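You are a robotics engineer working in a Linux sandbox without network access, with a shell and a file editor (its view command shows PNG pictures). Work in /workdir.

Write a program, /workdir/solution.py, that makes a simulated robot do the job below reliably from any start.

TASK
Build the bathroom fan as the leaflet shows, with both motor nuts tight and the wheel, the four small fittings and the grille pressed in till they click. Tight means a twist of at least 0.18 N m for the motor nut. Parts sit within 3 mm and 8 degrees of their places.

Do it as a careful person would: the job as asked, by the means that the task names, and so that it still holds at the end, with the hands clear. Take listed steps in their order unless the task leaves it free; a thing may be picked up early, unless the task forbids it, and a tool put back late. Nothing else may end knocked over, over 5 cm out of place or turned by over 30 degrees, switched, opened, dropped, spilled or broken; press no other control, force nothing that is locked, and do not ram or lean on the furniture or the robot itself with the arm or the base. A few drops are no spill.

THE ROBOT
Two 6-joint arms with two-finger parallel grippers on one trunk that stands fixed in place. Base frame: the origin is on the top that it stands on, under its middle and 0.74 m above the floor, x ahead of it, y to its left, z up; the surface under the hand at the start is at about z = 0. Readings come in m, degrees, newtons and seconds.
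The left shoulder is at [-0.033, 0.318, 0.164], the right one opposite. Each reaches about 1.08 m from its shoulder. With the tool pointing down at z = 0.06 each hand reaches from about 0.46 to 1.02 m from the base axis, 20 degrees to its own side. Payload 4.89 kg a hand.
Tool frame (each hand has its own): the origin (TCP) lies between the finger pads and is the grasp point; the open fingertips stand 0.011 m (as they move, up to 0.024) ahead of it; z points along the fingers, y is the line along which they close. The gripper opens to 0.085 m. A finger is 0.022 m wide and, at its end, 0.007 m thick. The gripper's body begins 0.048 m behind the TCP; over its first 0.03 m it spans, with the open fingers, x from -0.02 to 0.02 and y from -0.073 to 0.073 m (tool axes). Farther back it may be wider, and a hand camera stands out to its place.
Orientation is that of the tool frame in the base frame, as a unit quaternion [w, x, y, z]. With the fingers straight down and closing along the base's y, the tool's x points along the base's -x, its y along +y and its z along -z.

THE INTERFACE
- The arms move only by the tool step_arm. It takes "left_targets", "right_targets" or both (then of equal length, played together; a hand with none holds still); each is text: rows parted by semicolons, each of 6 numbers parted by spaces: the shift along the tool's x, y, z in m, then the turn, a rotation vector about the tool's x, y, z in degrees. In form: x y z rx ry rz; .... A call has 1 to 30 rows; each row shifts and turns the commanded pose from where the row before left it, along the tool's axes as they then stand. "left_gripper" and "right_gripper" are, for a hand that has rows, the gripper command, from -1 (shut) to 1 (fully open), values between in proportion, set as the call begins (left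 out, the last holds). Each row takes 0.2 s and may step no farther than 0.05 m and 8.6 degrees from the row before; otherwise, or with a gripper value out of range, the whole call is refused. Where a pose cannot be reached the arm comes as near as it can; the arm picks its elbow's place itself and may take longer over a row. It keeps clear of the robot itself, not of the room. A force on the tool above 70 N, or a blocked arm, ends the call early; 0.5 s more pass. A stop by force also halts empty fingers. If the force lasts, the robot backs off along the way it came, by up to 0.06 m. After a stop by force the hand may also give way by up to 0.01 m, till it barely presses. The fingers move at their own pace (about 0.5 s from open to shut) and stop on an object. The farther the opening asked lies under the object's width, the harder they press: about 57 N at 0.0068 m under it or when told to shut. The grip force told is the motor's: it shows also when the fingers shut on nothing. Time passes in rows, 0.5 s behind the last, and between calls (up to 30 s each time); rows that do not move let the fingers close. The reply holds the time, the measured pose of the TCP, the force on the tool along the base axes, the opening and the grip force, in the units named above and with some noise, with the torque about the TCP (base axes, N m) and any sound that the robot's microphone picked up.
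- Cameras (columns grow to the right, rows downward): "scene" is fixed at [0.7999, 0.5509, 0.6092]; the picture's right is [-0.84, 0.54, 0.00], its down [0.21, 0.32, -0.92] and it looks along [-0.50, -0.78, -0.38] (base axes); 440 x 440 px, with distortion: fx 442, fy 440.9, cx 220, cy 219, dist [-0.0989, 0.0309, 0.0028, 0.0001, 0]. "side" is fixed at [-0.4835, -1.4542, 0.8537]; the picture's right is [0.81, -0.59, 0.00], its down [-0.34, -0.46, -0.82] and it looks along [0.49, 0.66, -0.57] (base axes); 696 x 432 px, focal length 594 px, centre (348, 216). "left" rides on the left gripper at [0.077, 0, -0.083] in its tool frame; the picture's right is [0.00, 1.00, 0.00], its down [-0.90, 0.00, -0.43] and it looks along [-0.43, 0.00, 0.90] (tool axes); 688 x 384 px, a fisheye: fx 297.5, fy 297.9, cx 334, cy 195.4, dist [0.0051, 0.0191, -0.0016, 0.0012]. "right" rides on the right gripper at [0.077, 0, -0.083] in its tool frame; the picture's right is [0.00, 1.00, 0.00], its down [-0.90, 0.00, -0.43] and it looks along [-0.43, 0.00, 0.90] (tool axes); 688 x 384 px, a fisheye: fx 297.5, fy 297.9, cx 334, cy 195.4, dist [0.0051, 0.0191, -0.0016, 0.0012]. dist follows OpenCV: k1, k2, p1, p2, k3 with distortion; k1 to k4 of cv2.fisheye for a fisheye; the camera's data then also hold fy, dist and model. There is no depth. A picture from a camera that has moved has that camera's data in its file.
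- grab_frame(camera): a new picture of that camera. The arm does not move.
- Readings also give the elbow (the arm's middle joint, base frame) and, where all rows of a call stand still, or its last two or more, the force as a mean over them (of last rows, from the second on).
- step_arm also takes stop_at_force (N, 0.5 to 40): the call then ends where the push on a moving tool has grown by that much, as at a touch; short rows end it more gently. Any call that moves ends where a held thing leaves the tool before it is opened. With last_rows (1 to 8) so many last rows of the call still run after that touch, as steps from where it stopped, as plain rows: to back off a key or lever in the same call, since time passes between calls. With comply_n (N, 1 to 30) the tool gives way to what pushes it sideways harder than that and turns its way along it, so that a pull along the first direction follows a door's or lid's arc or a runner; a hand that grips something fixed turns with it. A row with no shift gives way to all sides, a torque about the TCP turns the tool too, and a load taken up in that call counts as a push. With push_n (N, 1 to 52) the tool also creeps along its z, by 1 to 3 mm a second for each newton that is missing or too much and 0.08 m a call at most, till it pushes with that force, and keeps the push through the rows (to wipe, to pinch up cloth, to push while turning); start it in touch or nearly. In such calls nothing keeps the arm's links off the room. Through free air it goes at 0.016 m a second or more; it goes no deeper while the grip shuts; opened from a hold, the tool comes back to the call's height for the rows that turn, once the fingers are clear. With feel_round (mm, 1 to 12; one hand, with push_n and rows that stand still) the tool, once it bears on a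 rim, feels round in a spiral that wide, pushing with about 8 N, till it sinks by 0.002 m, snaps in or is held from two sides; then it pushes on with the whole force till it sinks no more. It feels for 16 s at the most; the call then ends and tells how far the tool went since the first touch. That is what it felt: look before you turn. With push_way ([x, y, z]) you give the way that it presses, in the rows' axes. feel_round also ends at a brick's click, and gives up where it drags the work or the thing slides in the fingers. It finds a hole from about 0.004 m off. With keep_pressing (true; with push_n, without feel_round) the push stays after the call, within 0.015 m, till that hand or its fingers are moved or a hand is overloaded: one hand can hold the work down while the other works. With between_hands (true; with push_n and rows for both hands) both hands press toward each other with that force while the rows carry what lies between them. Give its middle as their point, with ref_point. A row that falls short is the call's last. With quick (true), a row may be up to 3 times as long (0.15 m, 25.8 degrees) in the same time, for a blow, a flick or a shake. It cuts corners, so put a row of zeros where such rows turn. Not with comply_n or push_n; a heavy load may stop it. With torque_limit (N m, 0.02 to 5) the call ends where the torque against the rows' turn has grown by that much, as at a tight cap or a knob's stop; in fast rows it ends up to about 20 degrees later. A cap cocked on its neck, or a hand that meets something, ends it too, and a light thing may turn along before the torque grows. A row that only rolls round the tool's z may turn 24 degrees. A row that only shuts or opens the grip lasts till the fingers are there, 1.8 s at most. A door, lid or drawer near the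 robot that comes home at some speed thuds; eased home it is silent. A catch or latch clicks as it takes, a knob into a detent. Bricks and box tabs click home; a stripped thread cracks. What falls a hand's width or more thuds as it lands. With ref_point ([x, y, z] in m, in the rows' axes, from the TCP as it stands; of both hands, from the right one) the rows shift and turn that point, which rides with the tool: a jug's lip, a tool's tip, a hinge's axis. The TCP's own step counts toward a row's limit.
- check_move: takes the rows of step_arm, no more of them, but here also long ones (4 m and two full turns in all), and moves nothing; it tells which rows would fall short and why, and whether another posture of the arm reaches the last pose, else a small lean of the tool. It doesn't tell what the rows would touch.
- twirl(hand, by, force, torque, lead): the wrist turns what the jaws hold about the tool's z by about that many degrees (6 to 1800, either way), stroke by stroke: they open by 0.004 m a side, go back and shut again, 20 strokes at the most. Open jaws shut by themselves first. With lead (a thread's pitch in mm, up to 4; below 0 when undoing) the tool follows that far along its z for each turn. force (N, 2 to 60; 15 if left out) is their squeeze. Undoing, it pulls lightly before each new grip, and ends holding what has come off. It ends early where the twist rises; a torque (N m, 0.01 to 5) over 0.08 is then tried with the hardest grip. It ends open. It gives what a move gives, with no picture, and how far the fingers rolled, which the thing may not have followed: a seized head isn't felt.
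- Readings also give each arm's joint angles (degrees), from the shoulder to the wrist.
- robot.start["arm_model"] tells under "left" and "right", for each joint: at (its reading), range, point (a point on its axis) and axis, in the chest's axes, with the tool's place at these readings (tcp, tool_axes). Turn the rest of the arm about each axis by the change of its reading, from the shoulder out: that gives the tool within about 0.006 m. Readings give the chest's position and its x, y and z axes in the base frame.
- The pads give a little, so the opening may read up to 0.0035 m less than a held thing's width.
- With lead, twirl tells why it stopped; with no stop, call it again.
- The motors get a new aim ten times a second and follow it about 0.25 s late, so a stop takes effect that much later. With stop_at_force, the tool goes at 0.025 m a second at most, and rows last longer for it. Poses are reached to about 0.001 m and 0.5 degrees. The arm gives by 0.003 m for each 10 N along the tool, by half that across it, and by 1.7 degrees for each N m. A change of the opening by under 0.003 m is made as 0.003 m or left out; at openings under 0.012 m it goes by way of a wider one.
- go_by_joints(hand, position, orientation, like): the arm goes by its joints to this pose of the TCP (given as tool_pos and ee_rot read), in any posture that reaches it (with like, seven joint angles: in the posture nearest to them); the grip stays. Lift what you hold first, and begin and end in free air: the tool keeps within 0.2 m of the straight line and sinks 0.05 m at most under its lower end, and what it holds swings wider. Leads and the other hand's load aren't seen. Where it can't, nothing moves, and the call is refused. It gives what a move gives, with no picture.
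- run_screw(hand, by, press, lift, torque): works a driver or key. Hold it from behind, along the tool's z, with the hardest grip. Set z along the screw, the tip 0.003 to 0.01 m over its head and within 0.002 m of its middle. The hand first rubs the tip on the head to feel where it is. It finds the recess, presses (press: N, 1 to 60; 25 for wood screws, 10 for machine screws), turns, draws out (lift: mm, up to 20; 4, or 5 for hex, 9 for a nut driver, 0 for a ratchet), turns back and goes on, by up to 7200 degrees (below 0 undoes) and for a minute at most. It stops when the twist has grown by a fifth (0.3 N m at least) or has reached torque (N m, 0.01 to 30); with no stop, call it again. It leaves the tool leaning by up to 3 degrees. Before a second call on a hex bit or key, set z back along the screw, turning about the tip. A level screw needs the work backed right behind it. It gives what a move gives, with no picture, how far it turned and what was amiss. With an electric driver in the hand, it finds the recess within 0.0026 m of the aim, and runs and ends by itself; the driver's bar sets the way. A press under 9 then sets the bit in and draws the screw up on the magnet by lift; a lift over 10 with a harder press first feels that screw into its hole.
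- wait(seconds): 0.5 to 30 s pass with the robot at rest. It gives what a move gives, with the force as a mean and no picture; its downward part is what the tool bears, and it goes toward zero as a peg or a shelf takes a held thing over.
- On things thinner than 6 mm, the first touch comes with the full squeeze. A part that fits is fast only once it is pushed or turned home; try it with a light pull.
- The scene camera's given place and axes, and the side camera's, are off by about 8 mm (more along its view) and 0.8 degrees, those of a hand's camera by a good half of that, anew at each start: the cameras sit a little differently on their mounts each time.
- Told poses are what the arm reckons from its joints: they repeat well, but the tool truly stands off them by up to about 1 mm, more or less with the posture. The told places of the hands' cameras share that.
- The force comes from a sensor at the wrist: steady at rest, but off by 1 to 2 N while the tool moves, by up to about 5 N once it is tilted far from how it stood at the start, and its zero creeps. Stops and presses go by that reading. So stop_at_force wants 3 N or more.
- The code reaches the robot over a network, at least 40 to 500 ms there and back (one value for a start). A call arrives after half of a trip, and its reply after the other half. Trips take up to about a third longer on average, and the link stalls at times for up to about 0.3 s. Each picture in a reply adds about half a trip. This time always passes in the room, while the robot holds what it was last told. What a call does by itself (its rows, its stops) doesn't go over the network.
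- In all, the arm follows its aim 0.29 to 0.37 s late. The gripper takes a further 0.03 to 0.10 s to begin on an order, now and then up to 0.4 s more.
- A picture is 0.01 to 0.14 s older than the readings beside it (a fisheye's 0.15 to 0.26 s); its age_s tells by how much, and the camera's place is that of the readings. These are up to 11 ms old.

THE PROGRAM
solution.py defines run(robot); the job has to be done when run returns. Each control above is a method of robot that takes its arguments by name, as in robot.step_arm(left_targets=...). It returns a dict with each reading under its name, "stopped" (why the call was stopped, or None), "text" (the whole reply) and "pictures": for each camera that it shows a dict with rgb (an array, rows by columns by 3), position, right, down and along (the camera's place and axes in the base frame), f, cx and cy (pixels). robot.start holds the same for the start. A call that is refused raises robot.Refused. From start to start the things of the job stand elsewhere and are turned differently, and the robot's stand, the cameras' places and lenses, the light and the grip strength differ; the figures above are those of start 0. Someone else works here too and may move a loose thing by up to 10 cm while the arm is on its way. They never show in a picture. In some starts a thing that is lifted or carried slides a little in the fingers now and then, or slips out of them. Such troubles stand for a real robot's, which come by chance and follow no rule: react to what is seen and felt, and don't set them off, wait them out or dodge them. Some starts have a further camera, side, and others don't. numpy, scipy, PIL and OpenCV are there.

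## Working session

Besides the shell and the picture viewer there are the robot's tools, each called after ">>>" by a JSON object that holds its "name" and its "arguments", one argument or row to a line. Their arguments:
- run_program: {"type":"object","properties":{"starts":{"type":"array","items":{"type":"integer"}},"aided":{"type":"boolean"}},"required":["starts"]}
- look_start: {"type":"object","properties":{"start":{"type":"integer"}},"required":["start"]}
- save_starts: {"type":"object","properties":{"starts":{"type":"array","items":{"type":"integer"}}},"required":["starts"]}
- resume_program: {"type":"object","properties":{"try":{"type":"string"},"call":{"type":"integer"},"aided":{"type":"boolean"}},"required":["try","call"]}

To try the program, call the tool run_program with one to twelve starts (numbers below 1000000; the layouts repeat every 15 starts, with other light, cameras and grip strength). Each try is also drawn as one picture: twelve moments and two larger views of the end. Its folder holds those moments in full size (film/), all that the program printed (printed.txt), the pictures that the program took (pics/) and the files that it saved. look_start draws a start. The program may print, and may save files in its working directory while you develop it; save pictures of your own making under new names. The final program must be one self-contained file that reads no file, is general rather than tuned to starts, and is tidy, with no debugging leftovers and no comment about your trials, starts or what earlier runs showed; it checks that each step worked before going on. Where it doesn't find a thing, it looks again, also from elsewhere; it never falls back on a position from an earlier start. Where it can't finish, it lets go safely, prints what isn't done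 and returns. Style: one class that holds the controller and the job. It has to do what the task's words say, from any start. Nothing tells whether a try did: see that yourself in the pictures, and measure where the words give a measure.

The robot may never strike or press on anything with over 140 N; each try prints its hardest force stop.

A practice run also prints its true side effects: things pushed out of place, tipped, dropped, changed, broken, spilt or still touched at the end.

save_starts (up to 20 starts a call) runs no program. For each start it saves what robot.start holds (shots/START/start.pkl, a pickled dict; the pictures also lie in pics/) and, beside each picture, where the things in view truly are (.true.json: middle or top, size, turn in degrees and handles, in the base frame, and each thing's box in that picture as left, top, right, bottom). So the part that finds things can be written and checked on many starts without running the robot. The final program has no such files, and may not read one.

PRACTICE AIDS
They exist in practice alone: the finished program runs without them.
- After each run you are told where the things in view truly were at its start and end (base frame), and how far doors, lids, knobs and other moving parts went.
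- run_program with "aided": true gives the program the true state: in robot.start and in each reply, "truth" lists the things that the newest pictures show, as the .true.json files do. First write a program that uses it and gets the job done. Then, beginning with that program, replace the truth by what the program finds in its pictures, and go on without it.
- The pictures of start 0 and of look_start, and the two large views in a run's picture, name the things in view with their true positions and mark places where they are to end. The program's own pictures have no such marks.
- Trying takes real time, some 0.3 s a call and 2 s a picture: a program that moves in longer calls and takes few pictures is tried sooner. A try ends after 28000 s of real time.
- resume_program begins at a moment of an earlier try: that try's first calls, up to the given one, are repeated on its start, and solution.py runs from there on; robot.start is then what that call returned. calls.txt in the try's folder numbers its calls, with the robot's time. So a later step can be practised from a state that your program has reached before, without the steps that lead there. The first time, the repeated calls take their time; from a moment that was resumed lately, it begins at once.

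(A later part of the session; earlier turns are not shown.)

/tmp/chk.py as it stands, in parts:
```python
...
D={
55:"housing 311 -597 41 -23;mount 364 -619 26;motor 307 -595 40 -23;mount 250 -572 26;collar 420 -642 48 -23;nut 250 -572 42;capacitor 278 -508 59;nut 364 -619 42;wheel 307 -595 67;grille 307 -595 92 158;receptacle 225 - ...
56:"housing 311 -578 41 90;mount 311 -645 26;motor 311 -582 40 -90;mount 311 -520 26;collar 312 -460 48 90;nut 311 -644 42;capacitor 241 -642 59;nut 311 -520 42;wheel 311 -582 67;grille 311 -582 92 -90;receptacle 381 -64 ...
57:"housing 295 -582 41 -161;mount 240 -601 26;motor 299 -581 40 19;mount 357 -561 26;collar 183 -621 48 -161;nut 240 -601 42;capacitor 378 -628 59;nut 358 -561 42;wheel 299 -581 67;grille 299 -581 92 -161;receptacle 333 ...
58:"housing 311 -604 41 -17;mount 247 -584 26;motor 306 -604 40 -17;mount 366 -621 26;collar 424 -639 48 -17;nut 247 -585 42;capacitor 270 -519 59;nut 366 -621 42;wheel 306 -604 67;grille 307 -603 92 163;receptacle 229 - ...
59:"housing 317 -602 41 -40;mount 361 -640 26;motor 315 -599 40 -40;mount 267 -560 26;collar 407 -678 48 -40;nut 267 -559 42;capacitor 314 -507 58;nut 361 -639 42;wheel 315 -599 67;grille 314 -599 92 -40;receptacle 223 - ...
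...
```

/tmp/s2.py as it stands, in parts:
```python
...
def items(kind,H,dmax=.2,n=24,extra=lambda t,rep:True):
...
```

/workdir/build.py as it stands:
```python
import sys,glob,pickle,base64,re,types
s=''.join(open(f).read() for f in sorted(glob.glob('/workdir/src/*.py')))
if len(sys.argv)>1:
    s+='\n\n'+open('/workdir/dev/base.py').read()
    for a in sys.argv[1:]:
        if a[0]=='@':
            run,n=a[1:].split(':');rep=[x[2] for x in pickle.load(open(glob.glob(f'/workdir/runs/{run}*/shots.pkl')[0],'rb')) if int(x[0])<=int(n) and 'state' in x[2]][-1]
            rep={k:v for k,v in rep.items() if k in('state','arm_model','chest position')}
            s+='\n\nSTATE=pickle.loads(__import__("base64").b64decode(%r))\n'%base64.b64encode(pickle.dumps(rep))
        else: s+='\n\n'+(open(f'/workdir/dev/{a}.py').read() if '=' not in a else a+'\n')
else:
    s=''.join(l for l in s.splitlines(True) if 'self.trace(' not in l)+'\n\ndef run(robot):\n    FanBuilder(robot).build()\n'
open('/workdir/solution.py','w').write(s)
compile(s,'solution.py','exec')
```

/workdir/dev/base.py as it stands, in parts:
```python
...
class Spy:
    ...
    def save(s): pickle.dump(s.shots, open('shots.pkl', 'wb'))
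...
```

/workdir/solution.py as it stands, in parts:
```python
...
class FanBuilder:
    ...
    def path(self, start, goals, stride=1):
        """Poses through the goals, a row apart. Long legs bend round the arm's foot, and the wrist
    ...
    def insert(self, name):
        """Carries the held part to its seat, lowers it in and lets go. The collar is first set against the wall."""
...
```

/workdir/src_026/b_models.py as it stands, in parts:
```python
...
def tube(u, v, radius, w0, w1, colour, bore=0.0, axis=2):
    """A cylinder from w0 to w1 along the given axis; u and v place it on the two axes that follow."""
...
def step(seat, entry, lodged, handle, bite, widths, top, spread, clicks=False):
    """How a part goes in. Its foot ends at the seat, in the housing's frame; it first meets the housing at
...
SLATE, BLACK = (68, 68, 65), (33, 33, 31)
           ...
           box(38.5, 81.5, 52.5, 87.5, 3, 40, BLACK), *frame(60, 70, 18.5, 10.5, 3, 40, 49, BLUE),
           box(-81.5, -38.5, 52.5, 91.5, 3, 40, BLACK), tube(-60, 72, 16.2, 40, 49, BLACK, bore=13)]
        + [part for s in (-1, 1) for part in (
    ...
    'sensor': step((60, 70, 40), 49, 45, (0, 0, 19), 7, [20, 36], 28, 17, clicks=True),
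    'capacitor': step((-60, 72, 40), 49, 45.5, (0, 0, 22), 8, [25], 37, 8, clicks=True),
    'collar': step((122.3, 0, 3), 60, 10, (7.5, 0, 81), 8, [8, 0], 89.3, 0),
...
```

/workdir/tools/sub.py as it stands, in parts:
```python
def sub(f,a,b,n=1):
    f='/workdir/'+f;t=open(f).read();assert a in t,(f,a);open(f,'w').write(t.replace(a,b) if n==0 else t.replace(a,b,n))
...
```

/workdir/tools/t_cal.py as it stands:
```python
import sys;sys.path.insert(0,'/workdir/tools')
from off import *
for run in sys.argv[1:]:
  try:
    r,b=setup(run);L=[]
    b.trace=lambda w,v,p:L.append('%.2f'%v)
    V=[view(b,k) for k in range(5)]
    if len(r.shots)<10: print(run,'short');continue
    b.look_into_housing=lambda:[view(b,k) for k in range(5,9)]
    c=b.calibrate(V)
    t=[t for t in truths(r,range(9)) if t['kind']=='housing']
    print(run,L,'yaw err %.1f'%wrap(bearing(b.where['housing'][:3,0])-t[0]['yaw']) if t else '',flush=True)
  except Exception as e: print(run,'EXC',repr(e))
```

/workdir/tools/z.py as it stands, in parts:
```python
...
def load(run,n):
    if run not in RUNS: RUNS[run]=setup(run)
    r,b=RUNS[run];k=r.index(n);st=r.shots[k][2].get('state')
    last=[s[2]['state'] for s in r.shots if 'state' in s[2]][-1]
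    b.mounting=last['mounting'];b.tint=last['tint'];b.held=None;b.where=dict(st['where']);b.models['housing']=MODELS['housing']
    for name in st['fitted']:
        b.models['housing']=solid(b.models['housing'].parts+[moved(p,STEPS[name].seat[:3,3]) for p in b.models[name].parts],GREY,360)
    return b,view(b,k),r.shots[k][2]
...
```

View /workdir/view/a.png

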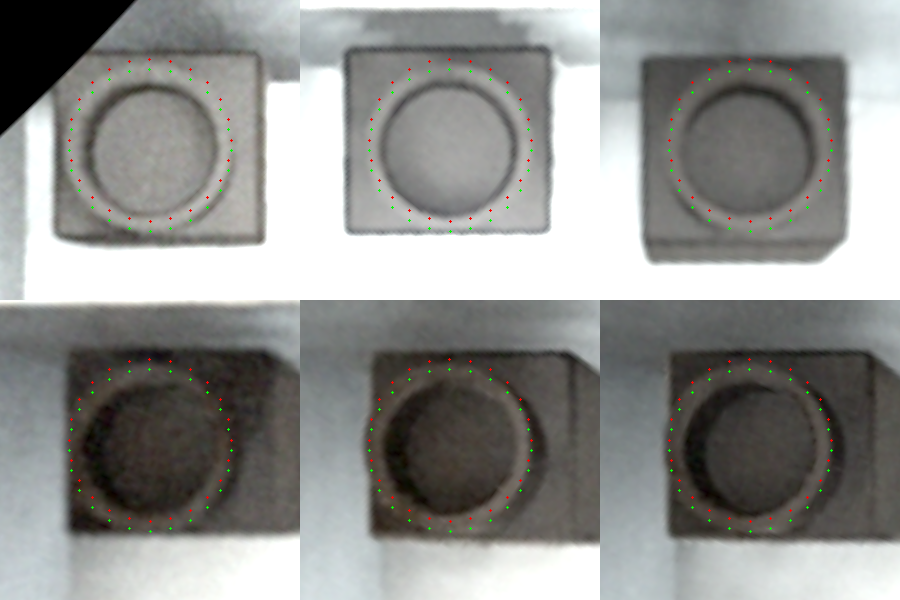

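```bash
cd /workdir; cat >> /tmp/chk.py <<'E'
print()
Q=defaultdict(list)
for k,t in D.items():
    it=[(p.split()[0],np.array(p.split()[1:],float)) for p in t.split(';')];d=dict(it)
    A=np.array([d[n][:2] for n in('gland','receptacle','sensor','wheel','capacitor')]);B=np.array([(60,-70),(-60,-70),(60,70),(0,0),(-60,70)],float)
    U,_,V=np.linalg.svd((A-A.mean(0)).T@(B-B.mean(0)));R=U@V
    for n,v in it:
        c=(v[:2]-A.mean(0))@R+B.mean(0);Q[n+('+' if c[0]>0 else '-')*(n in('nut','mount'))].append(c)
for n,c in Q.items(): print(n,np.mean(c,0).round(2),np.std(c,0).round(2))
E
python3 /tmp/chk.py | tail -n 13
python3 - <<'E'
import glob,re,collections
n=collections.Counter();f=collections.Counter();tr=collections.Counter()
for g in glob.glob('/workdir/runs/02[45]_start*/log.txt'):
    name=None
    for l in open(g):
        m=re.match(r'===== (.*) cpu',l)
        if m: name=m[1]
        if '>> left' in l: n[name]+=1
        if 'feel_round' in l: f[name]+=1
        if 'TROUBLE' in l: tr[re.sub(r' 0 *$','',l.strip()[3:])]+=1
for k in n: print(k,n[k],'inserts, felt round',f[k])
for k,v in tr.most_common(): print(v,k)
E
```

```text
housing [ 4.2  -0.07] [0.26 0.32]
mount+ [62.02 -0.41] [0.37 0.41]
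motor [-0.08 -0.05] [0.45 0.45]
mount- [-62.04  -0.2 ] [0.61 0.47]
collar [ 1.2221e+02 -1.0000e-02] [0.33 0.56]
nut- [-62.15  -0.1 ] [0.23 0.19]
capacitor [-59.87  70.14] [0.23 0.26]
nut+ [61.88 -0.15] [0.3  0.28]
wheel [-0.08 -0.05] [0.45 0.45]
grille [-0.05 -0.03] [0.14 0.26]
receptacle [-59.91 -70.19] [0.26 0.31]
gland [ 59.89 -69.97] [0.23 0.2 ]
sensor [59.97 70.07] [0.23 0.32]
mount 1 23 inserts, felt round 1
mount 2 23 inserts, felt round 2
motor 23 inserts, felt round 0
nut 1 23 inserts, felt round 0
nut 2 22 inserts, felt round 0
wheel 22 inserts, felt round 0
gland 22 inserts, felt round 1
receptacle 21 inserts, felt round 4
sensor 21 inserts, felt round 3
capacitor 21 inserts, felt round 19
collar 22 inserts, felt round 2
grille 22 inserts, felt round 1
10 gland TROUBLE it has not gone home
8 nut 2 TROUBLE it has left the fingers
6 nut 2 TROUBLE there is no room to take it
4 capacitor TROUBLE it has left the fingers
3 nut 2 TROUBLE the hand did not get through
2 collar TROUBLE the housing has moved
2 mount 1 TROUBLE it does not sit in the fingers as it should
2 nut 1 TROUBLE it has left the fingers
1 receptacle TROUBLE this grip does not suit its seat
1 mount 2 TROUBLE it is no longer there
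1 collar TROUBLE it does not find its way in
1 collar TROUBLE this grip does not suit its seat
1 grille TROUBLE it does not find its way in
1 nut 2 TROUBLE it does not sit in the fingers as it should
1 grille TROUBLE it sits askew in the fingers
1 motor TROUBLE it has left the fingers
1 nut 1 TROUBLE it does not sit in the fingers as it should
1 gland TROUBLE it has left the fingers
1 collar TROUBLE it has left the fingers
1 receptacle TROUBLE it has left the fingers
```

```bash
cd /workdir; python3 - <<'E'
import sys; sys.path.insert(0,'tools')
from sub import sub
sub('src/b_models.py',"tube(-60, 72, 16.2, 40, 49, BLACK, bore=13)","tube(-60, 70, 16.2, 40, 49, BLACK, bore=13)")
sub('src/b_models.py',"step((-60, 72, 40), 49, 45.5","step((-60, 70, 40), 49, 45.5")
E
python3 build.py; diff solution.py runs/026_start55/solution.py; rm -rf src_027; cp -r src src_027; md5sum solution.py
OMP_NUM_THREADS=1 timeout 500 python3 tools/t_cal.py 025_start42 025_start45 025_start47 025_start49
```

```text
148c148
<            box(-81.5, -38.5, 52.5, 91.5, 3, 40, BLACK), tube(-60, 70, 16.2, 40, 49, BLACK, bore=13)]
---
>            box(-81.5, -38.5, 52.5, 91.5, 3, 40, BLACK), tube(-60, 72, 16.2, 40, 49, BLACK, bore=13)]
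202c202
<     'capacitor': step((-60, 70, 40), 49, 45.5, (0, 0, 22), 8, [25], 37, 8, clicks=True),
---
>     'capacitor': step((-60, 72, 40), 49, 45.5, (0, 0, 22), 8, [25], 37, 8, clicks=True),
cea3d718d49c67882b8e19637dbb540f  solution.py
025_start42 ['0.43', '0.40', '0.84', '0.74', '0.87', '0.73'] yaw err -0.2
025_start45 ['0.81', '0.66', '0.81', '0.66'] yaw err -0.5
025_start47 ['0.84', '0.71', '0.85', '0.70'] yaw err -0.4
025_start49 ['0.86', '0.73', '0.87', '0.72'] yaw err -0.3
```

>>> {"name": "run_program", "arguments": {
  "starts": [67,68,69,70,71,72,73,74,75,76,77,78],
  "aided": false
}}

```text
start 67: the program ran to its end; ended at 918 s after 554 calls; force stops 0; side effects: none; picture: runs/027_start67/film.png
truly, at the start (base frame, m): fan housing middle [0.368, -0.596, 0.041], turned -88.0 degrees; motor mount middle [0.16, -0.139, 0.006], turned 84.0 degrees; fan motor middle [0.325, -0.855, 0.038], turned -90.0 degrees; motor mount middle [0.253, -0.135, 0.006], turned 65.0 degrees; duct collar middle [0.408, -0.93, 0.051], turned 94.0 degrees; motor nut middle [0.19, -0.278, 0.01], turned 24.0 degrees; motor capacitor middle [0.284, -0.966, 0.019], turned 117.0 degrees; motor nut middle [0.232, -0.394, 0.014], turned -90.0 degrees; blower wheel middle [0.432, -0.825, 0.019], turned -90.0 degrees; fan grille middle [0.383, -0.305, 0.023], turned -90.0 degrees; fan receptacle middle [0.24, -0.791, 0.016], turned 76.0 degrees; cable gland middle [0.15, -0.845, 0.014], turned 135.0 degrees; humidity sensor middle [0.242, -0.97, 0.022], turned -90.0 degrees; fan parts board middle [0.35, -0.89, 0.006], turned -90.0 degrees; fan grille board middle [0.35, -0.305, 0.006], turned -90.0 degrees; orange crew t-shirt middle [0.192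, 0.143, 0.044], its own corners (two of the hem, then the upper outer ends) [[0.098, 0.135, 0.003], [0.202, 0.162, 0.002], [0.111, 0.014, 0.012], [0.123, 0.202, 0.001]], the middle of its top edge [0.302, 0.111, 0.004], 12% lying open
truly, at the end (base frame, m): fan housing middle [0.371, -0.594, 0.041], turned -88.0 degrees; motor mount middle [0.373, -0.651, 0.026], turned 11.0 degrees; fan motor middle [0.372, -0.589, 0.04], turned -88.0 degrees; motor mount middle [0.368, -0.527, 0.026], turned -97.0 degrees; duct collar middle [0.376, -0.712, 0.048], turned -88.0 degrees; motor nut middle [0.373, -0.652, 0.042], turned -171.0 degrees; motor capacitor middle [0.439, -0.527, 0.059], turned 156.0 degrees; motor nut middle [0.369, -0.528, 0.042], turned 141.0 degrees; blower wheel middle [0.372, -0.589, 0.067], turned -88.0 degrees; fan grille middle [0.371, -0.59, 0.092], turned -88.0 degrees; fan receptacle middle [0.299, -0.532, 0.055], turned 92.0 degrees; cable gland middle [0.303, -0.652, 0.054], turned -178.0 degrees; humidity sensor middle [0.443, -0.647, 0.056], turned -88.0 degrees; fan leaflet middle [0.626, -0.557, 0.133], turned -93.0 degrees; fan grille board middle [0.352, -0.305, 0.006], turned -91.0 degrees; fan parts board middle [0.35, -0.89, 0.006], turned -90.0 degrees
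The fan is built.

start 68: the program ran to its end; ended at 904 s after 550 calls; force stops 0; side effects: none; picture: runs/027_start68/film.png
truly, at the start (base frame, m): fan housing middle [0.319, -0.634, 0.041], turned 93.0 degrees; motor mount middle [0.092, -0.248, 0.006], turned 128.0 degrees; fan motor middle [0.325, -0.855, 0.038], turned -90.0 degrees; motor mount middle [0.129, -0.181, 0.006], turned 92.0 degrees; duct collar middle [0.419, -0.972, 0.051], turned -66.0 degrees; motor nut middle [0.165, -0.306, 0.008], turned 6.0 degrees; motor capacitor middle [0.325, -0.982, 0.025], turned -90.0 degrees; motor nut middle [0.233, -0.39, 0.014], turned -90.0 degrees; blower wheel middle [0.432, -0.825, 0.019], turned -90.0 degrees; fan grille middle [0.383, -0.3, 0.023], turned -90.0 degrees; fan receptacle middle [0.272, -0.806, 0.016], turned -85.0 degrees; cable gland middle [0.155, -0.863, 0.014], turned 138.0 degrees; humidity sensor middle [0.272, -0.969, 0.016], turned -158.0 degrees; fan parts board middle [0.35, -0.89, 0.006], turned -90.0 degrees
truly, at the end (base frame, m): fan housing middle [0.317, -0.634, 0.041], turned 93.0 degrees; motor mount middle [0.314, -0.575, 0.026], turned -7.0 degrees; fan motor middle [0.316, -0.639, 0.04], turned -87.0 degrees; motor mount middle [0.32, -0.7, 0.026], turned -86.0 degrees; duct collar middle [0.311, -0.516, 0.048], turned 93.0 degrees; motor nut middle [0.32, -0.7, 0.042], turned -122.0 degrees; motor capacitor middle [0.25, -0.701, 0.059], turned -72.0 degrees; motor nut middle [0.314, -0.576, 0.042], turned 85.0 degrees; blower wheel middle [0.316, -0.639, 0.067], turned -102.0 degrees; fan grille middle [0.317, -0.638, 0.092], turned -87.0 degrees; fan receptacle middle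 [0.39, -0.695, 0.055], turned 93.0 degrees; cable gland middle [0.384, -0.575, 0.054], turned -173.0 degrees; humidity sensor middle [0.245, -0.581, 0.056], turned -87.0 degrees; fan parts board middle [0.35, -0.89, 0.006], turned -90.0 degrees; fan leaflet middle [0.624, -0.547, 0.133], turned -87.0 degrees; orange crew t-shirt middle [0.192, 0.143, 0.044], its own corners (two of the hem, then the upper outer ends) [[0.098, 0.135, 0.003], [0.202, 0.162, 0.002], [0.111, 0.014, 0.012], [0.123, 0.202, 0.001]], the middle of its top edge [0.302, 0.111, 0.004], 12% lying open
mount 2: it does not sit in the fingers as it should
The fan is built.

start 69: the program ran to its end; ended at 1002 s after 652 calls; force stops 0; side effects: none; picture: runs/027_start69/film.png
truly, at the start (base frame, m): fan housing middle [0.349, -0.59, 0.041], turned 76.0 degrees; motor mount middle [0.292, -0.14, 0.006], turned 68.0 degrees; fan motor middle [0.325, -0.855, 0.038], turned -90.0 degrees; motor mount middle [0.139, -0.148, 0.006], turned 96.0 degrees; duct collar middle [0.406, -0.951, 0.051], turned 144.0 degrees; motor nut middle [0.087, -0.268, 0.008], turned -43.0 degrees; motor capacitor middle [0.29, -0.987, 0.019], turned 123.0 degrees; motor nut middle [0.233, -0.39, 0.014], turned -90.0 degrees; blower wheel middle [0.432, -0.825, 0.019], turned -90.0 degrees; fan grille middle [0.383, -0.3, 0.023], turned -90.0 degrees; fan receptacle middle [0.269, -0.779, 0.016], turned -178.0 degrees; cable gland middle [0.066, -0.941, 0.014], turned 150.0 degrees; humidity sensor middle [0.242, -0.97, 0.022], turned -90.0 degrees; fan parts board middle [0.35, -0.89, 0.006], turned -90.0 degrees
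truly, at the end (base frame, m): fan housing middle [0.347, -0.589, 0.041], turned 76.0 degrees; motor mount middle [0.331, -0.652, 0.026], turned -97.0 degrees; fan motor middle [0.346, -0.593, 0.04], turned -104.0 degrees; motor mount middle [0.361, -0.533, 0.026], turned 8.0 degrees; duct collar middle [0.376, -0.475, 0.048], turned 76.0 degrees; motor nut middle [0.331, -0.653, 0.042], turned 109.0 degrees; motor capacitor middle [0.264, -0.634, 0.059], turned 139.0 degrees; motor nut middle [0.362, -0.533, 0.042], turned 82.0 degrees; blower wheel middle [0.346, -0.593, 0.067], turned -90.0 degrees; fan grille middle [0.346, -0.593, 0.092], turned -104.0 degrees; fan receptacle middle [0.399, -0.668, 0.055], turned 75.0 degrees; cable gland middle [0.429, -0.552, 0.054], turned -161.0 degrees; humidity sensor middle [0.293, -0.518, 0.056], turned -104.0 degrees; fan leaflet middle [0.63, -0.616, 0.133], turned -92.0 degrees; fan grille board middle [0.35, -0.3, 0.006], turned -90.0 degrees; fan parts board middle [0.35, -0.89, 0.006], turned -90.0 degrees
nut 1: there is no room to take it
gland: it does not sit in the fingers as it should
The fan is built.

start 70: the program ran to its end; ended at 986 s after 514 calls; force stops 0; side effects: none; picture: runs/027_start70/film.png
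truly, at the start (base frame, m): fan housing middle [0.312, -0.601, 0.041], turned -22.0 degrees; motor mount middle [0.251, -0.195, 0.012], turned -7.0 degrees; fan motor middle [0.328, -0.87, 0.038], turned -89.0 degrees; motor mount middle [0.124, -0.169, 0.006], turned -88.0 degrees; duct collar middle [0.452, -0.999, 0.051], turned -110.0 degrees; motor nut middle [0.123, -0.248, 0.008], turned 159.0 degrees; motor capacitor middle [0.309, -0.987, 0.019], turned -94.0 degrees; motor nut middle [0.231, -0.363, 0.014], turned -148.0 degrees; blower wheel middle [0.435, -0.838, 0.019], turned -89.0 degrees; fan grille middle [0.383, -0.3, 0.023], turned -90.0 degrees; fan receptacle middle [0.244, -0.823, 0.021], turned -89.0 degrees; cable gland middle [0.169, -0.914, 0.014], turned 76.0 degrees; humidity sensor middle [0.248, -0.987, 0.022], turned -89.0 degrees; fan parts board middle [0.354, -0.905, 0.006], turned -89.0 degrees; orange crew t-shirt middle [0.192, 0.143, 0.044], its own corners (two of the hem, then the upper outer ends) [[0.098, 0.135, 0.003], [0.202, 0.162, 0.002], [0.111, 0.014, 0.012], [0.123, 0.202, 0.001]], the middle of its top edge [0.302, 0.111, 0.004], 12% lying open
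truly, at the end (base frame, m): fan housing middle [0.313, -0.599, 0.041], turned -24.0 degrees; motor mount middle [0.365, -0.621, 0.026], turned -47.0 degrees; fan motor middle [0.309, -0.596, 0.04], turned -24.0 degrees; motor mount middle [0.252, -0.571, 0.026], turned 147.0 degrees; duct collar middle [0.421, -0.647, 0.048], turned -24.0 degrees; motor nut middle [0.252, -0.572, 0.042], turned 74.0 degrees; motor capacitor middle [0.282, -0.509, 0.059], turned -124.0 degrees; motor nut middle [0.366, -0.622, 0.042], turned 164.0 degrees; blower wheel middle [0.309, -0.596, 0.067], turned -99.0 degrees; fan grille middle [0.309, -0.597, 0.092], turned 156.0 degrees; fan receptacle middle [0.226, -0.637, 0.055], turned 156.0 degrees; cable gland middle [0.335, -0.685, 0.054], turned 20.0 degrees; humidity sensor middle [0.392, -0.557, 0.056], turned 156.0 degrees; fan leaflet middle [0.622, -0.577, 0.133], turned -90.0 degrees; fan grille board middle [0.35, -0.3, 0.006], turned -90.0 degrees; fan parts board middle [0.354, -0.905, 0.006], turned -89.0 degrees
The fan is built.

start 71: the program ran to its end; ended at 844 s after 493 calls; force stops 0; side effects: none; picture: runs/027_start71/film.png
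truly, at the start (base frame, m): fan housing middle [0.312, -0.581, 0.041], turned 90.0 degrees; motor mount middle [0.054, -0.204, 0.006], turned -53.0 degrees; fan motor middle [0.325, -0.855, 0.038], turned -90.0 degrees; motor mount middle [0.239, -0.148, 0.006], turned 129.0 degrees; duct collar middle [0.396, -0.993, 0.051], turned -108.0 degrees; motor nut middle [0.238, -0.207, 0.014], turned 144.0 degrees; motor capacitor middle [0.325, -0.982, 0.025], turned -90.0 degrees; motor nut middle [0.233, -0.39, 0.014], turned -90.0 degrees; blower wheel middle [0.439, -0.857, 0.019], turned 17.0 degrees; fan grille middle [0.383, -0.3, 0.023], turned -90.0 degrees; fan receptacle middle [0.253, -0.818, 0.016], turned 60.0 degrees; cable gland middle [0.14, -0.895, 0.014], turned 154.0 degrees; humidity sensor middle [0.242, -0.97, 0.022], turned -90.0 degrees; fan parts board middle [0.35, -0.89, 0.006], turned -90.0 degrees; orange crew t-shirt middle [0.192, 0.143, 0.044], its own corners (two of the hem, then the upper outer ends) [[0.098, 0.135, 0.003], [0.202, 0.162, 0.002], [0.111, 0.014, 0.012], [0.123, 0.202, 0.001]], the middle of its top edge [0.302, 0.111, 0.004], 12% lying open; fan grille board middle [0.35, -0.3, 0.006], turned -90.0 degrees
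truly, at the end (base frame, m): fan housing middle [0.31, -0.582, 0.041], turned 89.0 degrees; motor mount middle [0.309, -0.648, 0.026], turned 125.0 degrees; fan motor middle [0.31, -0.586, 0.04], turned -91.0 degrees; motor mount middle [0.311, -0.524, 0.026], turned 143.0 degrees; duct collar middle [0.311, -0.464, 0.048], turned 89.0 degrees; motor nut middle [0.309, -0.648, 0.042], turned 64.0 degrees; motor capacitor middle [0.239, -0.645, 0.059], turned -91.0 degrees; motor nut middle [0.311, -0.524, 0.042], turned 139.0 degrees; blower wheel middle [0.31, -0.586, 0.067], turned 1.0 degrees; fan grille middle [0.31, -0.586, 0.092], turned -91.0 degrees; fan receptacle middle [0.379, -0.647, 0.055], turned 89.0 degrees; cable gland middle [0.381, -0.527, 0.054], turned -161.0 degrees; humidity sensor middle [0.241, -0.525, 0.056], turned -91.0 degrees; fan leaflet middle [0.626, -0.595, 0.133], turned -93.0 degrees; fan grille board middle [0.35, -0.3, 0.006], turned -90.0 degrees; fan parts board middle [0.35, -0.89, 0.006], turned -90.0 degrees
The fan is built.

start 72: the program ran to its end; ended at 1121 s after 701 calls; force stops 0; side effects: none; picture: runs/027_start72/film.png
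truly, at the start (base frame, m): fan housing middle [0.293, -0.583, 0.041], turned -161.0 degrees; motor mount middle [0.138, -0.256, 0.006], turned 50.0 degrees; fan motor middle [0.325, -0.855, 0.038], turned -90.0 degrees; motor mount middle [0.132, -0.133, 0.006], turned -79.0 degrees; duct collar middle [0.462, -0.975, 0.051], turned -66.0 degrees; motor nut middle [0.073, -0.255, 0.008], turned 145.0 degrees; motor capacitor middle [0.355, -0.993, 0.019], turned -3.0 degrees; motor nut middle [0.233, -0.39, 0.014], turned -90.0 degrees; blower wheel middle [0.432, -0.825, 0.019], turned -90.0 degrees; fan grille middle [0.383, -0.3, 0.023], turned -90.0 degrees; fan receptacle middle [0.273, -0.78, 0.016], turned 109.0 degrees; cable gland middle [0.124, -0.866, 0.014], turned 47.0 degrees; humidity sensor middle [0.234, -0.992, 0.016], turned -42.0 degrees; fan parts board middle [0.35, -0.89, 0.006], turned -90.0 degrees; orange crew t-shirt middle [0.192, 0.143, 0.044], its own corners (two of the hem, then the upper outer ends) [[0.098, 0.135, 0.003], [0.202, 0.162, 0.002], [0.111, 0.014, 0.012], [0.123, 0.202, 0.001]], the middle of its top edge [0.302, 0.111, 0.004], 12% lying open; fan grille board middle [0.35, -0.3, 0.006], turned -90.0 degrees
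truly, at the end (base frame, m): fan housing middle [0.295, -0.583, 0.041], turned -161.0 degrees; motor mount middle [0.241, -0.601, 0.026], turned -34.0 degrees; fan motor middle [0.298, -0.582, 0.04], turned 19.0 degrees; motor mount middle [0.357, -0.562, 0.026], turned -159.0 degrees; duct collar middle [0.183, -0.621, 0.048], turned -161.0 degrees; motor nut middle [0.24, -0.602, 0.042], turned 39.0 degrees; motor capacitor middle [0.378, -0.63, 0.059], turned 77.0 degrees; motor nut middle [0.358, -0.562, 0.042], turned -71.0 degrees; blower wheel middle [0.298, -0.582, 0.067], turned -82.0 degrees; fan grille middle [0.299, -0.582, 0.092], turned -162.0 degrees; fan receptacle middle [0.334, -0.496, 0.055], turned 19.0 degrees; cable gland middle [0.22, -0.535, 0.054], turned -113.0 degrees; humidity sensor middle [0.264, -0.667, 0.056], turned 19.0 degrees; fan leaflet middle [0.636, -0.594, 0.133], turned -89.0 degrees; fan grille board middle [0.35, -0.3, 0.006], turned -90.0 degrees; fan parts board middle [0.35, -0.89, 0.006], turned -90.0 degrees
nut 1: it has left the fingers
The fan is built.

start 73: the program ran to its end; ended at 808 s after 525 calls; force stops 0; side effects: none; picture: runs/027_start73/film.png
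truly, at the start (base frame, m): fan housing middle [0.315, -0.605, 0.041], turned -17.0 degrees; motor mount middle [0.156, -0.316, 0.006], turned 145.0 degrees; fan motor middle [0.325, -0.855, 0.038], turned -90.0 degrees; motor mount middle [0.285, -0.133, 0.006], turned -116.0 degrees; duct collar middle [0.41, -0.951, 0.051], turned -88.0 degrees; motor nut middle [0.16, -0.148, 0.008], turned -167.0 degrees; motor capacitor middle [0.325, -0.982, 0.025], turned -90.0 degrees; motor nut middle [0.246, -0.371, 0.014], turned 171.0 degrees; blower wheel middle [0.432, -0.825, 0.019], turned -90.0 degrees; fan grille middle [0.383, -0.3, 0.023], turned -90.0 degrees; fan receptacle middle [0.232, -0.825, 0.016], turned 119.0 degrees; cable gland middle [0.156, -0.889, 0.014], turned 56.0 degrees; humidity sensor middle [0.268, -0.967, 0.016], turned -110.0 degrees; fan grille board middle [0.35, -0.3, 0.006], turned -90.0 degrees; fan parts board middle [0.35, -0.89, 0.006], turned -90.0 degrees; orange crew t-shirt middle [0.192, 0.143, 0.044], its own corners (two of the hem, then the upper outer ends) [[0.098, 0.135, 0.003], [0.202, 0.162, 0.002], [0.111, 0.014, 0.012], [0.123, 0.202, 0.001]], the middle of its top edge [0.302, 0.111, 0.004], 12% lying open
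truly, at the end (base frame, m): fan housing middle [0.311, -0.603, 0.041], turned -17.0 degrees; motor mount middle [0.247, -0.584, 0.026], turned 121.0 degrees; fan motor middle [0.306, -0.602, 0.04], turned -16.0 degrees; motor mount middle [0.365, -0.62, 0.026], turned 152.0 degrees; duct collar middle [0.424, -0.638, 0.048], turned -17.0 degrees; motor nut middle [0.366, -0.62, 0.042], turned 108.0 degrees; motor capacitor middle [0.269, -0.518, 0.059], turned -107.0 degrees; motor nut middle [0.247, -0.584, 0.042], turned 113.0 degrees; blower wheel middle [0.306, -0.602, 0.067], turned -109.0 degrees; fan grille middle [0.307, -0.602, 0.092], turned 163.0 degrees; fan receptacle middle [0.229, -0.652, 0.055], turned -16.0 degrees; cable gland middle [0.344, -0.686, 0.054], turned 25.0 degrees; humidity sensor middle [0.384, -0.552, 0.056], turned -17.0 degrees; fan parts board middle [0.35, -0.89, 0.006], turned -90.0 degrees; fan leaflet middle [0.627, -0.459, 0.133], turned -87.0 degrees; fan grille board middle [0.35, -0.3, 0.006], turned -90.0 degrees
The fan is built.

start 74: the program ran to its end; ended at 932 s after 587 calls; force stops 0; side effects: none; picture: runs/027_start74/film.png
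truly, at the start (base frame, m): fan housing middle [0.317, -0.598, 0.041], turned -40.0 degrees; motor mount middle [0.134, -0.251, 0.006], turned -34.0 degrees; fan motor middle [0.325, -0.855, 0.038], turned -90.0 degrees; motor mount middle [0.271, -0.141, 0.006], turned 92.0 degrees; duct collar middle [0.432, -0.959, 0.051], turned -90.0 degrees; motor nut middle [0.187, -0.163, 0.008], turned -77.0 degrees; motor capacitor middle [0.325, -0.982, 0.025], turned -90.0 degrees; motor nut middle [0.233, -0.39, 0.014], turned -90.0 degrees; blower wheel middle [0.432, -0.825, 0.019], turned -90.0 degrees; fan grille middle [0.372, -0.302, 0.023], turned 0.0 degrees; fan receptacle middle [0.242, -0.805, 0.021], turned -90.0 degrees; cable gland middle [0.13, -0.985, 0.014], turned 30.0 degrees; humidity sensor middle [0.264, -1.0, 0.016], turned 168.0 degrees; fan parts board middle [0.35, -0.89, 0.006], turned -90.0 degrees; orange crew t-shirt middle [0.192, 0.143, 0.044], its own corners (two of the hem, then the upper outer ends) [[0.098, 0.135, 0.003], [0.202, 0.162, 0.002], [0.111, 0.014, 0.012], [0.123, 0.202, 0.001]], the middle of its top edge [0.302, 0.111, 0.004], 12% lying open; fan grille board middle [0.35, -0.3, 0.006], turned -90.0 degrees
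truly, at the end (base frame, m): fan housing middle [0.317, -0.599, 0.041], turned -40.0 degrees; motor mount middle [0.361, -0.636, 0.026], turned 58.0 degrees; fan motor middle [0.313, -0.597, 0.04], turned -40.0 degrees; motor mount middle [0.266, -0.556, 0.026], turned -37.0 degrees; duct collar middle [0.448, -1.052, 0.028], turned 90.0 degrees; motor nut middle [0.266, -0.556, 0.042], turned -109.0 degrees; motor capacitor middle [0.313, -0.505, 0.058], turned -100.0 degrees; motor nut middle [0.361, -0.636, 0.042], turned -172.0 degrees; blower wheel middle [0.313, -0.597, 0.067], turned -100.0 degrees; fan grille middle [0.372, -0.302, 0.023], turned 0.0 degrees; fan receptacle middle [0.223, -0.611, 0.055], turned -40.0 degrees; cable gland middle [0.314, -0.689, 0.054], turned -26.0 degrees; humidity sensor middle [0.405, -0.582, 0.056], turned 140.0 degrees; fan parts board middle [0.35, -0.89, 0.006], turned -90.0 degrees; orange crew t-shirt middle [0.192, 0.143, 0.044], its own corners (two of the hem, then the upper outer ends) [[0.098, 0.135, 0.003], [0.202, 0.162, 0.002], [0.111, 0.014, 0.012], [0.123, 0.202, 0.001]], the middle of its top edge [0.302, 0.111, 0.004], 12% lying open; finishing trowel middle [0.87, -0.95, 0.174], turned -90.0 degrees
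collar: it has left the fingers
collar: there is no room to take it
collar: there is no room to take it
collar: there is no room to take it
collar: there is no room to take it
collar: there is no room to take it
collar: there is no room to take it
collar: there is no room to take it
collar: there is no room to take it
collar: there is no room to take it
Not done: collar, grille

start 75: the program ran to its end; ended at 919 s after 506 calls; force stops 0; side effects: none; picture: runs/027_start75/film.png
truly, at the start (base frame, m): fan housing middle [0.349, -0.568, 0.041], turned -86.0 degrees; motor mount middle [0.095, -0.319, 0.006], turned -152.0 degrees; fan motor middle [0.325, -0.855, 0.038], turned -90.0 degrees; motor mount middle [0.083, -0.178, 0.006], turned 159.0 degrees; duct collar middle [0.44, -0.949, 0.051], turned -124.0 degrees; motor nut middle [0.265, -0.13, 0.008], turned -90.0 degrees; motor capacitor middle [0.308, -0.976, 0.019], turned -60.0 degrees; motor nut middle [0.233, -0.373, 0.014], turned 159.0 degrees; blower wheel middle [0.432, -0.825, 0.019], turned -90.0 degrees; fan grille middle [0.383, -0.3, 0.023], turned -90.0 degrees; fan receptacle middle [0.242, -0.805, 0.021], turned -90.0 degrees; cable gland middle [0.147, -0.971, 0.014], turned 29.0 degrees; humidity sensor middle [0.242, -0.97, 0.022], turned -90.0 degrees; fan parts board middle [0.35, -0.89, 0.006], turned -90.0 degrees; orange crew t-shirt middle [0.192, 0.143, 0.044], its own corners (two of the hem, then the upper outer ends) [[0.098, 0.135, 0.003], [0.202, 0.162, 0.002], [0.111, 0.014, 0.012], [0.123, 0.202, 0.001]], the middle of its top edge [0.302, 0.111, 0.004], 12% lying open
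truly, at the end (base frame, m): fan housing middle [0.352, -0.57, 0.041], turned -88.0 degrees; motor mount middle [0.353, -0.628, 0.026], turned -117.0 degrees; fan motor middle [0.352, -0.566, 0.04], turned -88.0 degrees; motor mount middle [0.35, -0.504, 0.026], turned 9.0 degrees; duct collar middle [0.356, -0.688, 0.048], turned -88.0 degrees; motor nut middle [0.349, -0.503, 0.042], turned 130.0 degrees; motor capacitor middle [0.42, -0.503, 0.059], turned -2.0 degrees; motor nut middle [0.354, -0.627, 0.042], turned 31.0 degrees; blower wheel middle [0.352, -0.566, 0.067], turned -88.0 degrees; fan grille middle [0.351, -0.565, 0.092], turned -88.0 degrees; fan receptacle middle [0.279, -0.508, 0.055], turned -88.0 degrees; cable gland middle [0.284, -0.628, 0.054], turned 76.0 degrees; humidity sensor middle [0.423, -0.623, 0.056], turned -88.0 degrees; fan leaflet middle [0.618, -0.555, 0.133], turned -89.0 degrees; fan grille board middle [0.35, -0.3, 0.006], turned -90.0 degrees; fan parts board middle [0.35, -0.89, 0.006], turned -90.0 degrees
The fan is built.

start 76: the program ran to its end; ended at 888 s after 554 calls; force stops 0; side effects: none; picture: runs/027_start76/film.png
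truly, at the start (base frame, m): fan housing middle [0.355, -0.613, 0.041], turned -82.0 degrees; motor mount middle [0.096, -0.297, 0.006], turned 83.0 degrees; fan motor middle [0.33, -0.859, 0.038], turned -88.0 degrees; motor mount middle [0.271, -0.143, 0.006], turned -10.0 degrees; duct collar middle [0.441, -0.959, 0.051], turned -88.0 degrees; motor nut middle [0.186, -0.282, 0.008], turned -165.0 degrees; motor capacitor middle [0.349, -1.007, 0.019], turned 153.0 degrees; motor nut middle [0.233, -0.39, 0.014], turned -90.0 degrees; blower wheel middle [0.435, -0.825, 0.019], turned -88.0 degrees; fan grille middle [0.383, -0.3, 0.023], turned -90.0 degrees; fan receptacle middle [0.263, -0.815, 0.016], turned -142.0 degrees; cable gland middle [0.117, -0.946, 0.014], turned 61.0 degrees; humidity sensor middle [0.251, -0.977, 0.022], turned -88.0 degrees; fan parts board middle [0.356, -0.893, 0.006], turned -88.0 degrees; orange crew t-shirt middle [0.192, 0.143, 0.044], its own corners (two of the hem, then the upper outer ends) [[0.098, 0.135, 0.003], [0.202, 0.162, 0.002], [0.111, 0.014, 0.012], [0.123, 0.202, 0.001]], the middle of its top edge [0.302, 0.111, 0.004], 12% lying open; fan grille board middle [0.35, -0.3, 0.006], turned -90.0 degrees
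truly, at the end (base frame, m): fan housing middle [0.355, -0.61, 0.041], turned -82.0 degrees; motor mount middle [0.362, -0.667, 0.026], turned 90.0 degrees; fan motor middle [0.354, -0.605, 0.04], turned -82.0 degrees; motor mount middle [0.345, -0.544, 0.026], turned -170.0 degrees; duct collar middle [0.371, -0.727, 0.048], turned -82.0 degrees; motor nut middle [0.363, -0.667, 0.042], turned 89.0 degrees; motor capacitor middle [0.415, -0.537, 0.059], turned -47.0 degrees; motor nut middle [0.346, -0.544, 0.042], turned 92.0 degrees; blower wheel middle [0.354, -0.605, 0.067], turned -95.0 degrees; fan grille middle [0.354, -0.605, 0.092], turned -82.0 degrees; fan receptacle middle [0.277, -0.556, 0.055], turned -82.0 degrees; cable gland middle [0.293, -0.675, 0.054], turned 128.0 degrees; humidity sensor middle [0.432, -0.655, 0.056], turned 98.0 degrees; fan leaflet middle [0.629, -0.576, 0.133], turned -92.0 degrees; fan parts board middle [0.356, -0.893, 0.006], turned -88.0 degrees; fan grille board middle [0.353, -0.3, 0.006], turned -90.0 degrees
The fan is built.

start 77: the program ran to its end; ended at 935 s after 561 calls; force stops 0; side effects: none; picture: runs/027_start77/film.png
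truly, at the start (base frame, m): fan housing middle [0.348, -0.606, 0.041], turned -94.0 degrees; motor mount middle [0.284, -0.141, 0.006], turned -20.0 degrees; fan motor middle [0.332, -0.846, 0.038], turned 93.0 degrees; motor mount middle [0.241, -0.147, 0.006], turned -10.0 degrees; duct collar middle [0.427, -0.976, 0.051], turned 1.0 degrees; motor nut middle [0.221, -0.195, 0.014], turned 149.0 degrees; motor capacitor middle [0.371, -1.005, 0.019], turned 128.0 degrees; motor nut middle [0.241, -0.358, 0.014], turned -84.0 degrees; blower wheel middle [0.43, -0.833, 0.019], turned -87.0 degrees; fan grille middle [0.383, -0.3, 0.023], turned -90.0 degrees; fan receptacle middle [0.251, -0.796, 0.016], turned 68.0 degrees; cable gland middle [0.217, -0.92, 0.02], turned -57.0 degrees; humidity sensor middle [0.249, -0.989, 0.022], turned -87.0 degrees; fan parts board middle [0.352, -0.903, 0.006], turned -87.0 degrees; orange crew t-shirt middle [0.192, 0.143, 0.044], its own corners (two of the hem, then the upper outer ends) [[0.098, 0.135, 0.003], [0.202, 0.162, 0.002], [0.111, 0.014, 0.012], [0.123, 0.202, 0.001]], the middle of its top edge [0.302, 0.111, 0.004], 12% lying open; fan grille board middle [0.35, -0.3, 0.006], turned -90.0 degrees
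truly, at the end (base frame, m): fan housing middle [0.349, -0.603, 0.041], turned -94.0 degrees; motor mount middle [0.345, -0.66, 0.026], turned -24.0 degrees; fan motor middle [0.349, -0.598, 0.04], turned 86.0 degrees; motor mount middle [0.354, -0.537, 0.026], turned 177.0 degrees; duct collar middle [0.34, -0.721, 0.048], turned -94.0 degrees; motor nut middle [0.354, -0.537, 0.042], turned 72.0 degrees; motor capacitor middle [0.424, -0.544, 0.059], turned 150.0 degrees; motor nut middle [0.344, -0.661, 0.042], turned 141.0 degrees; blower wheel middle [0.349, -0.598, 0.067], turned -90.0 degrees; fan grille middle [0.349, -0.599, 0.092], turned -94.0 degrees; fan receptacle middle [0.284, -0.534, 0.055], turned 86.0 degrees; cable gland middle [0.275, -0.653, 0.054], turned -18.0 degrees; humidity sensor middle [0.414, -0.664, 0.056], turned -94.0 degrees; fan leaflet middle [0.629, -0.569, 0.133], turned -92.0 degrees; fan grille board middle [0.35, -0.3, 0.006], turned -90.0 degrees; fan parts board middle [0.352, -0.902, 0.006], turned -87.0 degrees
The fan is built.

start 78: the program ran to its end; ended at 1085 s after 609 calls; force stops 0; side effects: none; picture: runs/027_start78/film.png
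truly, at the start (base frame, m): fan housing middle [0.334, -0.601, 0.041], turned 24.0 degrees; motor mount middle [0.139, -0.232, 0.006], turned 101.0 degrees; fan motor middle [0.325, -0.855, 0.038], turned -90.0 degrees; motor mount middle [0.254, -0.141, 0.006], turned -61.0 degrees; duct collar middle [0.453, -0.975, 0.051], turned 70.0 degrees; motor nut middle [0.185, -0.312, 0.008], turned 155.0 degrees; motor capacitor middle [0.344, -0.981, 0.019], turned 123.0 degrees; motor nut middle [0.233, -0.39, 0.014], turned -90.0 degrees; blower wheel middle [0.432, -0.825, 0.019], turned -90.0 degrees; fan grille middle [0.383, -0.3, 0.023], turned -90.0 degrees; fan receptacle middle [0.242, -0.805, 0.021], turned -90.0 degrees; cable gland middle [0.128, -0.917, 0.014], turned -32.0 degrees; humidity sensor middle [0.28, -0.97, 0.016], turned -90.0 degrees; fan parts board middle [0.35, -0.89, 0.006], turned -90.0 degrees; orange crew t-shirt middle [0.192, 0.143, 0.044], its own corners (two of the hem, then the upper outer ends) [[0.098, 0.135, 0.003], [0.202, 0.162, 0.002], [0.111, 0.014, 0.012], [0.123, 0.202, 0.001]], the middle of its top edge [0.302, 0.111, 0.004], 12% lying open; fan grille board middle [0.35, -0.3, 0.006], turned -90.0 degrees
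truly, at the end (base frame, m): fan housing middle [0.33, -0.6, 0.041], turned 22.0 degrees; motor mount middle [0.384, -0.577, 0.026], turned 63.0 degrees; fan motor middle [0.326, -0.601, 0.04], turned 23.0 degrees; motor mount middle [0.269, -0.625, 0.026], turned -128.0 degrees; duct collar middle [0.44, -0.556, 0.048], turned 22.0 degrees; motor nut middle [0.384, -0.578, 0.042], turned 137.0 degrees; motor capacitor middle [0.244, -0.56, 0.059], turned -108.0 degrees; motor nut middle [0.269, -0.625, 0.042], turned -137.0 degrees; blower wheel middle [0.326, -0.601, 0.067], turned -101.0 degrees; fan grille middle [0.326, -0.601, 0.092], turned -157.0 degrees; fan receptacle middle [0.298, -0.689, 0.055], turned -157.0 degrees; cable gland middle [0.409, -0.643, 0.054], turned -17.0 degrees; humidity sensor middle [0.355, -0.514, 0.056], turned 22.0 degrees; fan leaflet middle [0.623, -0.565, 0.133], turned -89.0 degrees; fan parts board middle [0.35, -0.89, 0.006], turned -90.0 degrees; fan grille board middle [0.353, -0.3, 0.006], turned -90.0 degrees
nut 2: it has left the fingers
receptacle: this grip does not suit its seat
sensor: it has left the fingers
The fan is built.
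```

```bash
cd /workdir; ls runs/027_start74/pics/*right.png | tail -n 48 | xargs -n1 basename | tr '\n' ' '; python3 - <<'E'
import glob,json
from PIL import Image, ImageDraw
fs=sorted(glob.glob('/workdir/runs/027_start74/pics/*right.png'))
near=[f for f in fs if json.load(open(f[:-3]+'json'))['position'][1]<-.9 and int(f.split('/')[-1][:3])>440]
print([f.split('/')[-1][:3] for f in near])
im=Image.new('RGB',(3*560,3*313))
for i,f in enumerate(near[:9]):
    t=Image.open(f).convert('RGB').resize((560,313));ImageDraw.Draw(t).text((3,3),f.split('/')[-1],fill='yellow');im.paste(t,((i%3)*560,(i//3)*313))
im.save('/tmp/s74.png')
E
```

```text
455_right.png 474_right.png 480_right.png 488_right.png 492_right.png 496_right.png 499_right.png 503_right.png 506_right.png 509_right.png 512_right.png 515_right.png 518_right.png 522_right.png 525_right.png 528_right.png 531_right.png 534_right.png 538_right.png 541_right.png 546_right.png 549_right.png 553_right.png 556_right.png 559_right.png 562_right.png 565_right.png 568_right.png 571_right.png 574_right.png 577_right.png 581_right.png 584_right.png 588_right.png 591_right.png 595_right.png 598_right.png 602_right.png 605_right.png 609_right.png 612_right.png 615_right.png 618_right.png 621_right.png 624_right.png 627_right.png 630_right.png 633_right.png ['442', '448', '496', '499', '503', '531', '534', '538', '541', '546', '549', '553', '581', '584', '588', '591', '595', '598', '602', '630', '633']
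```

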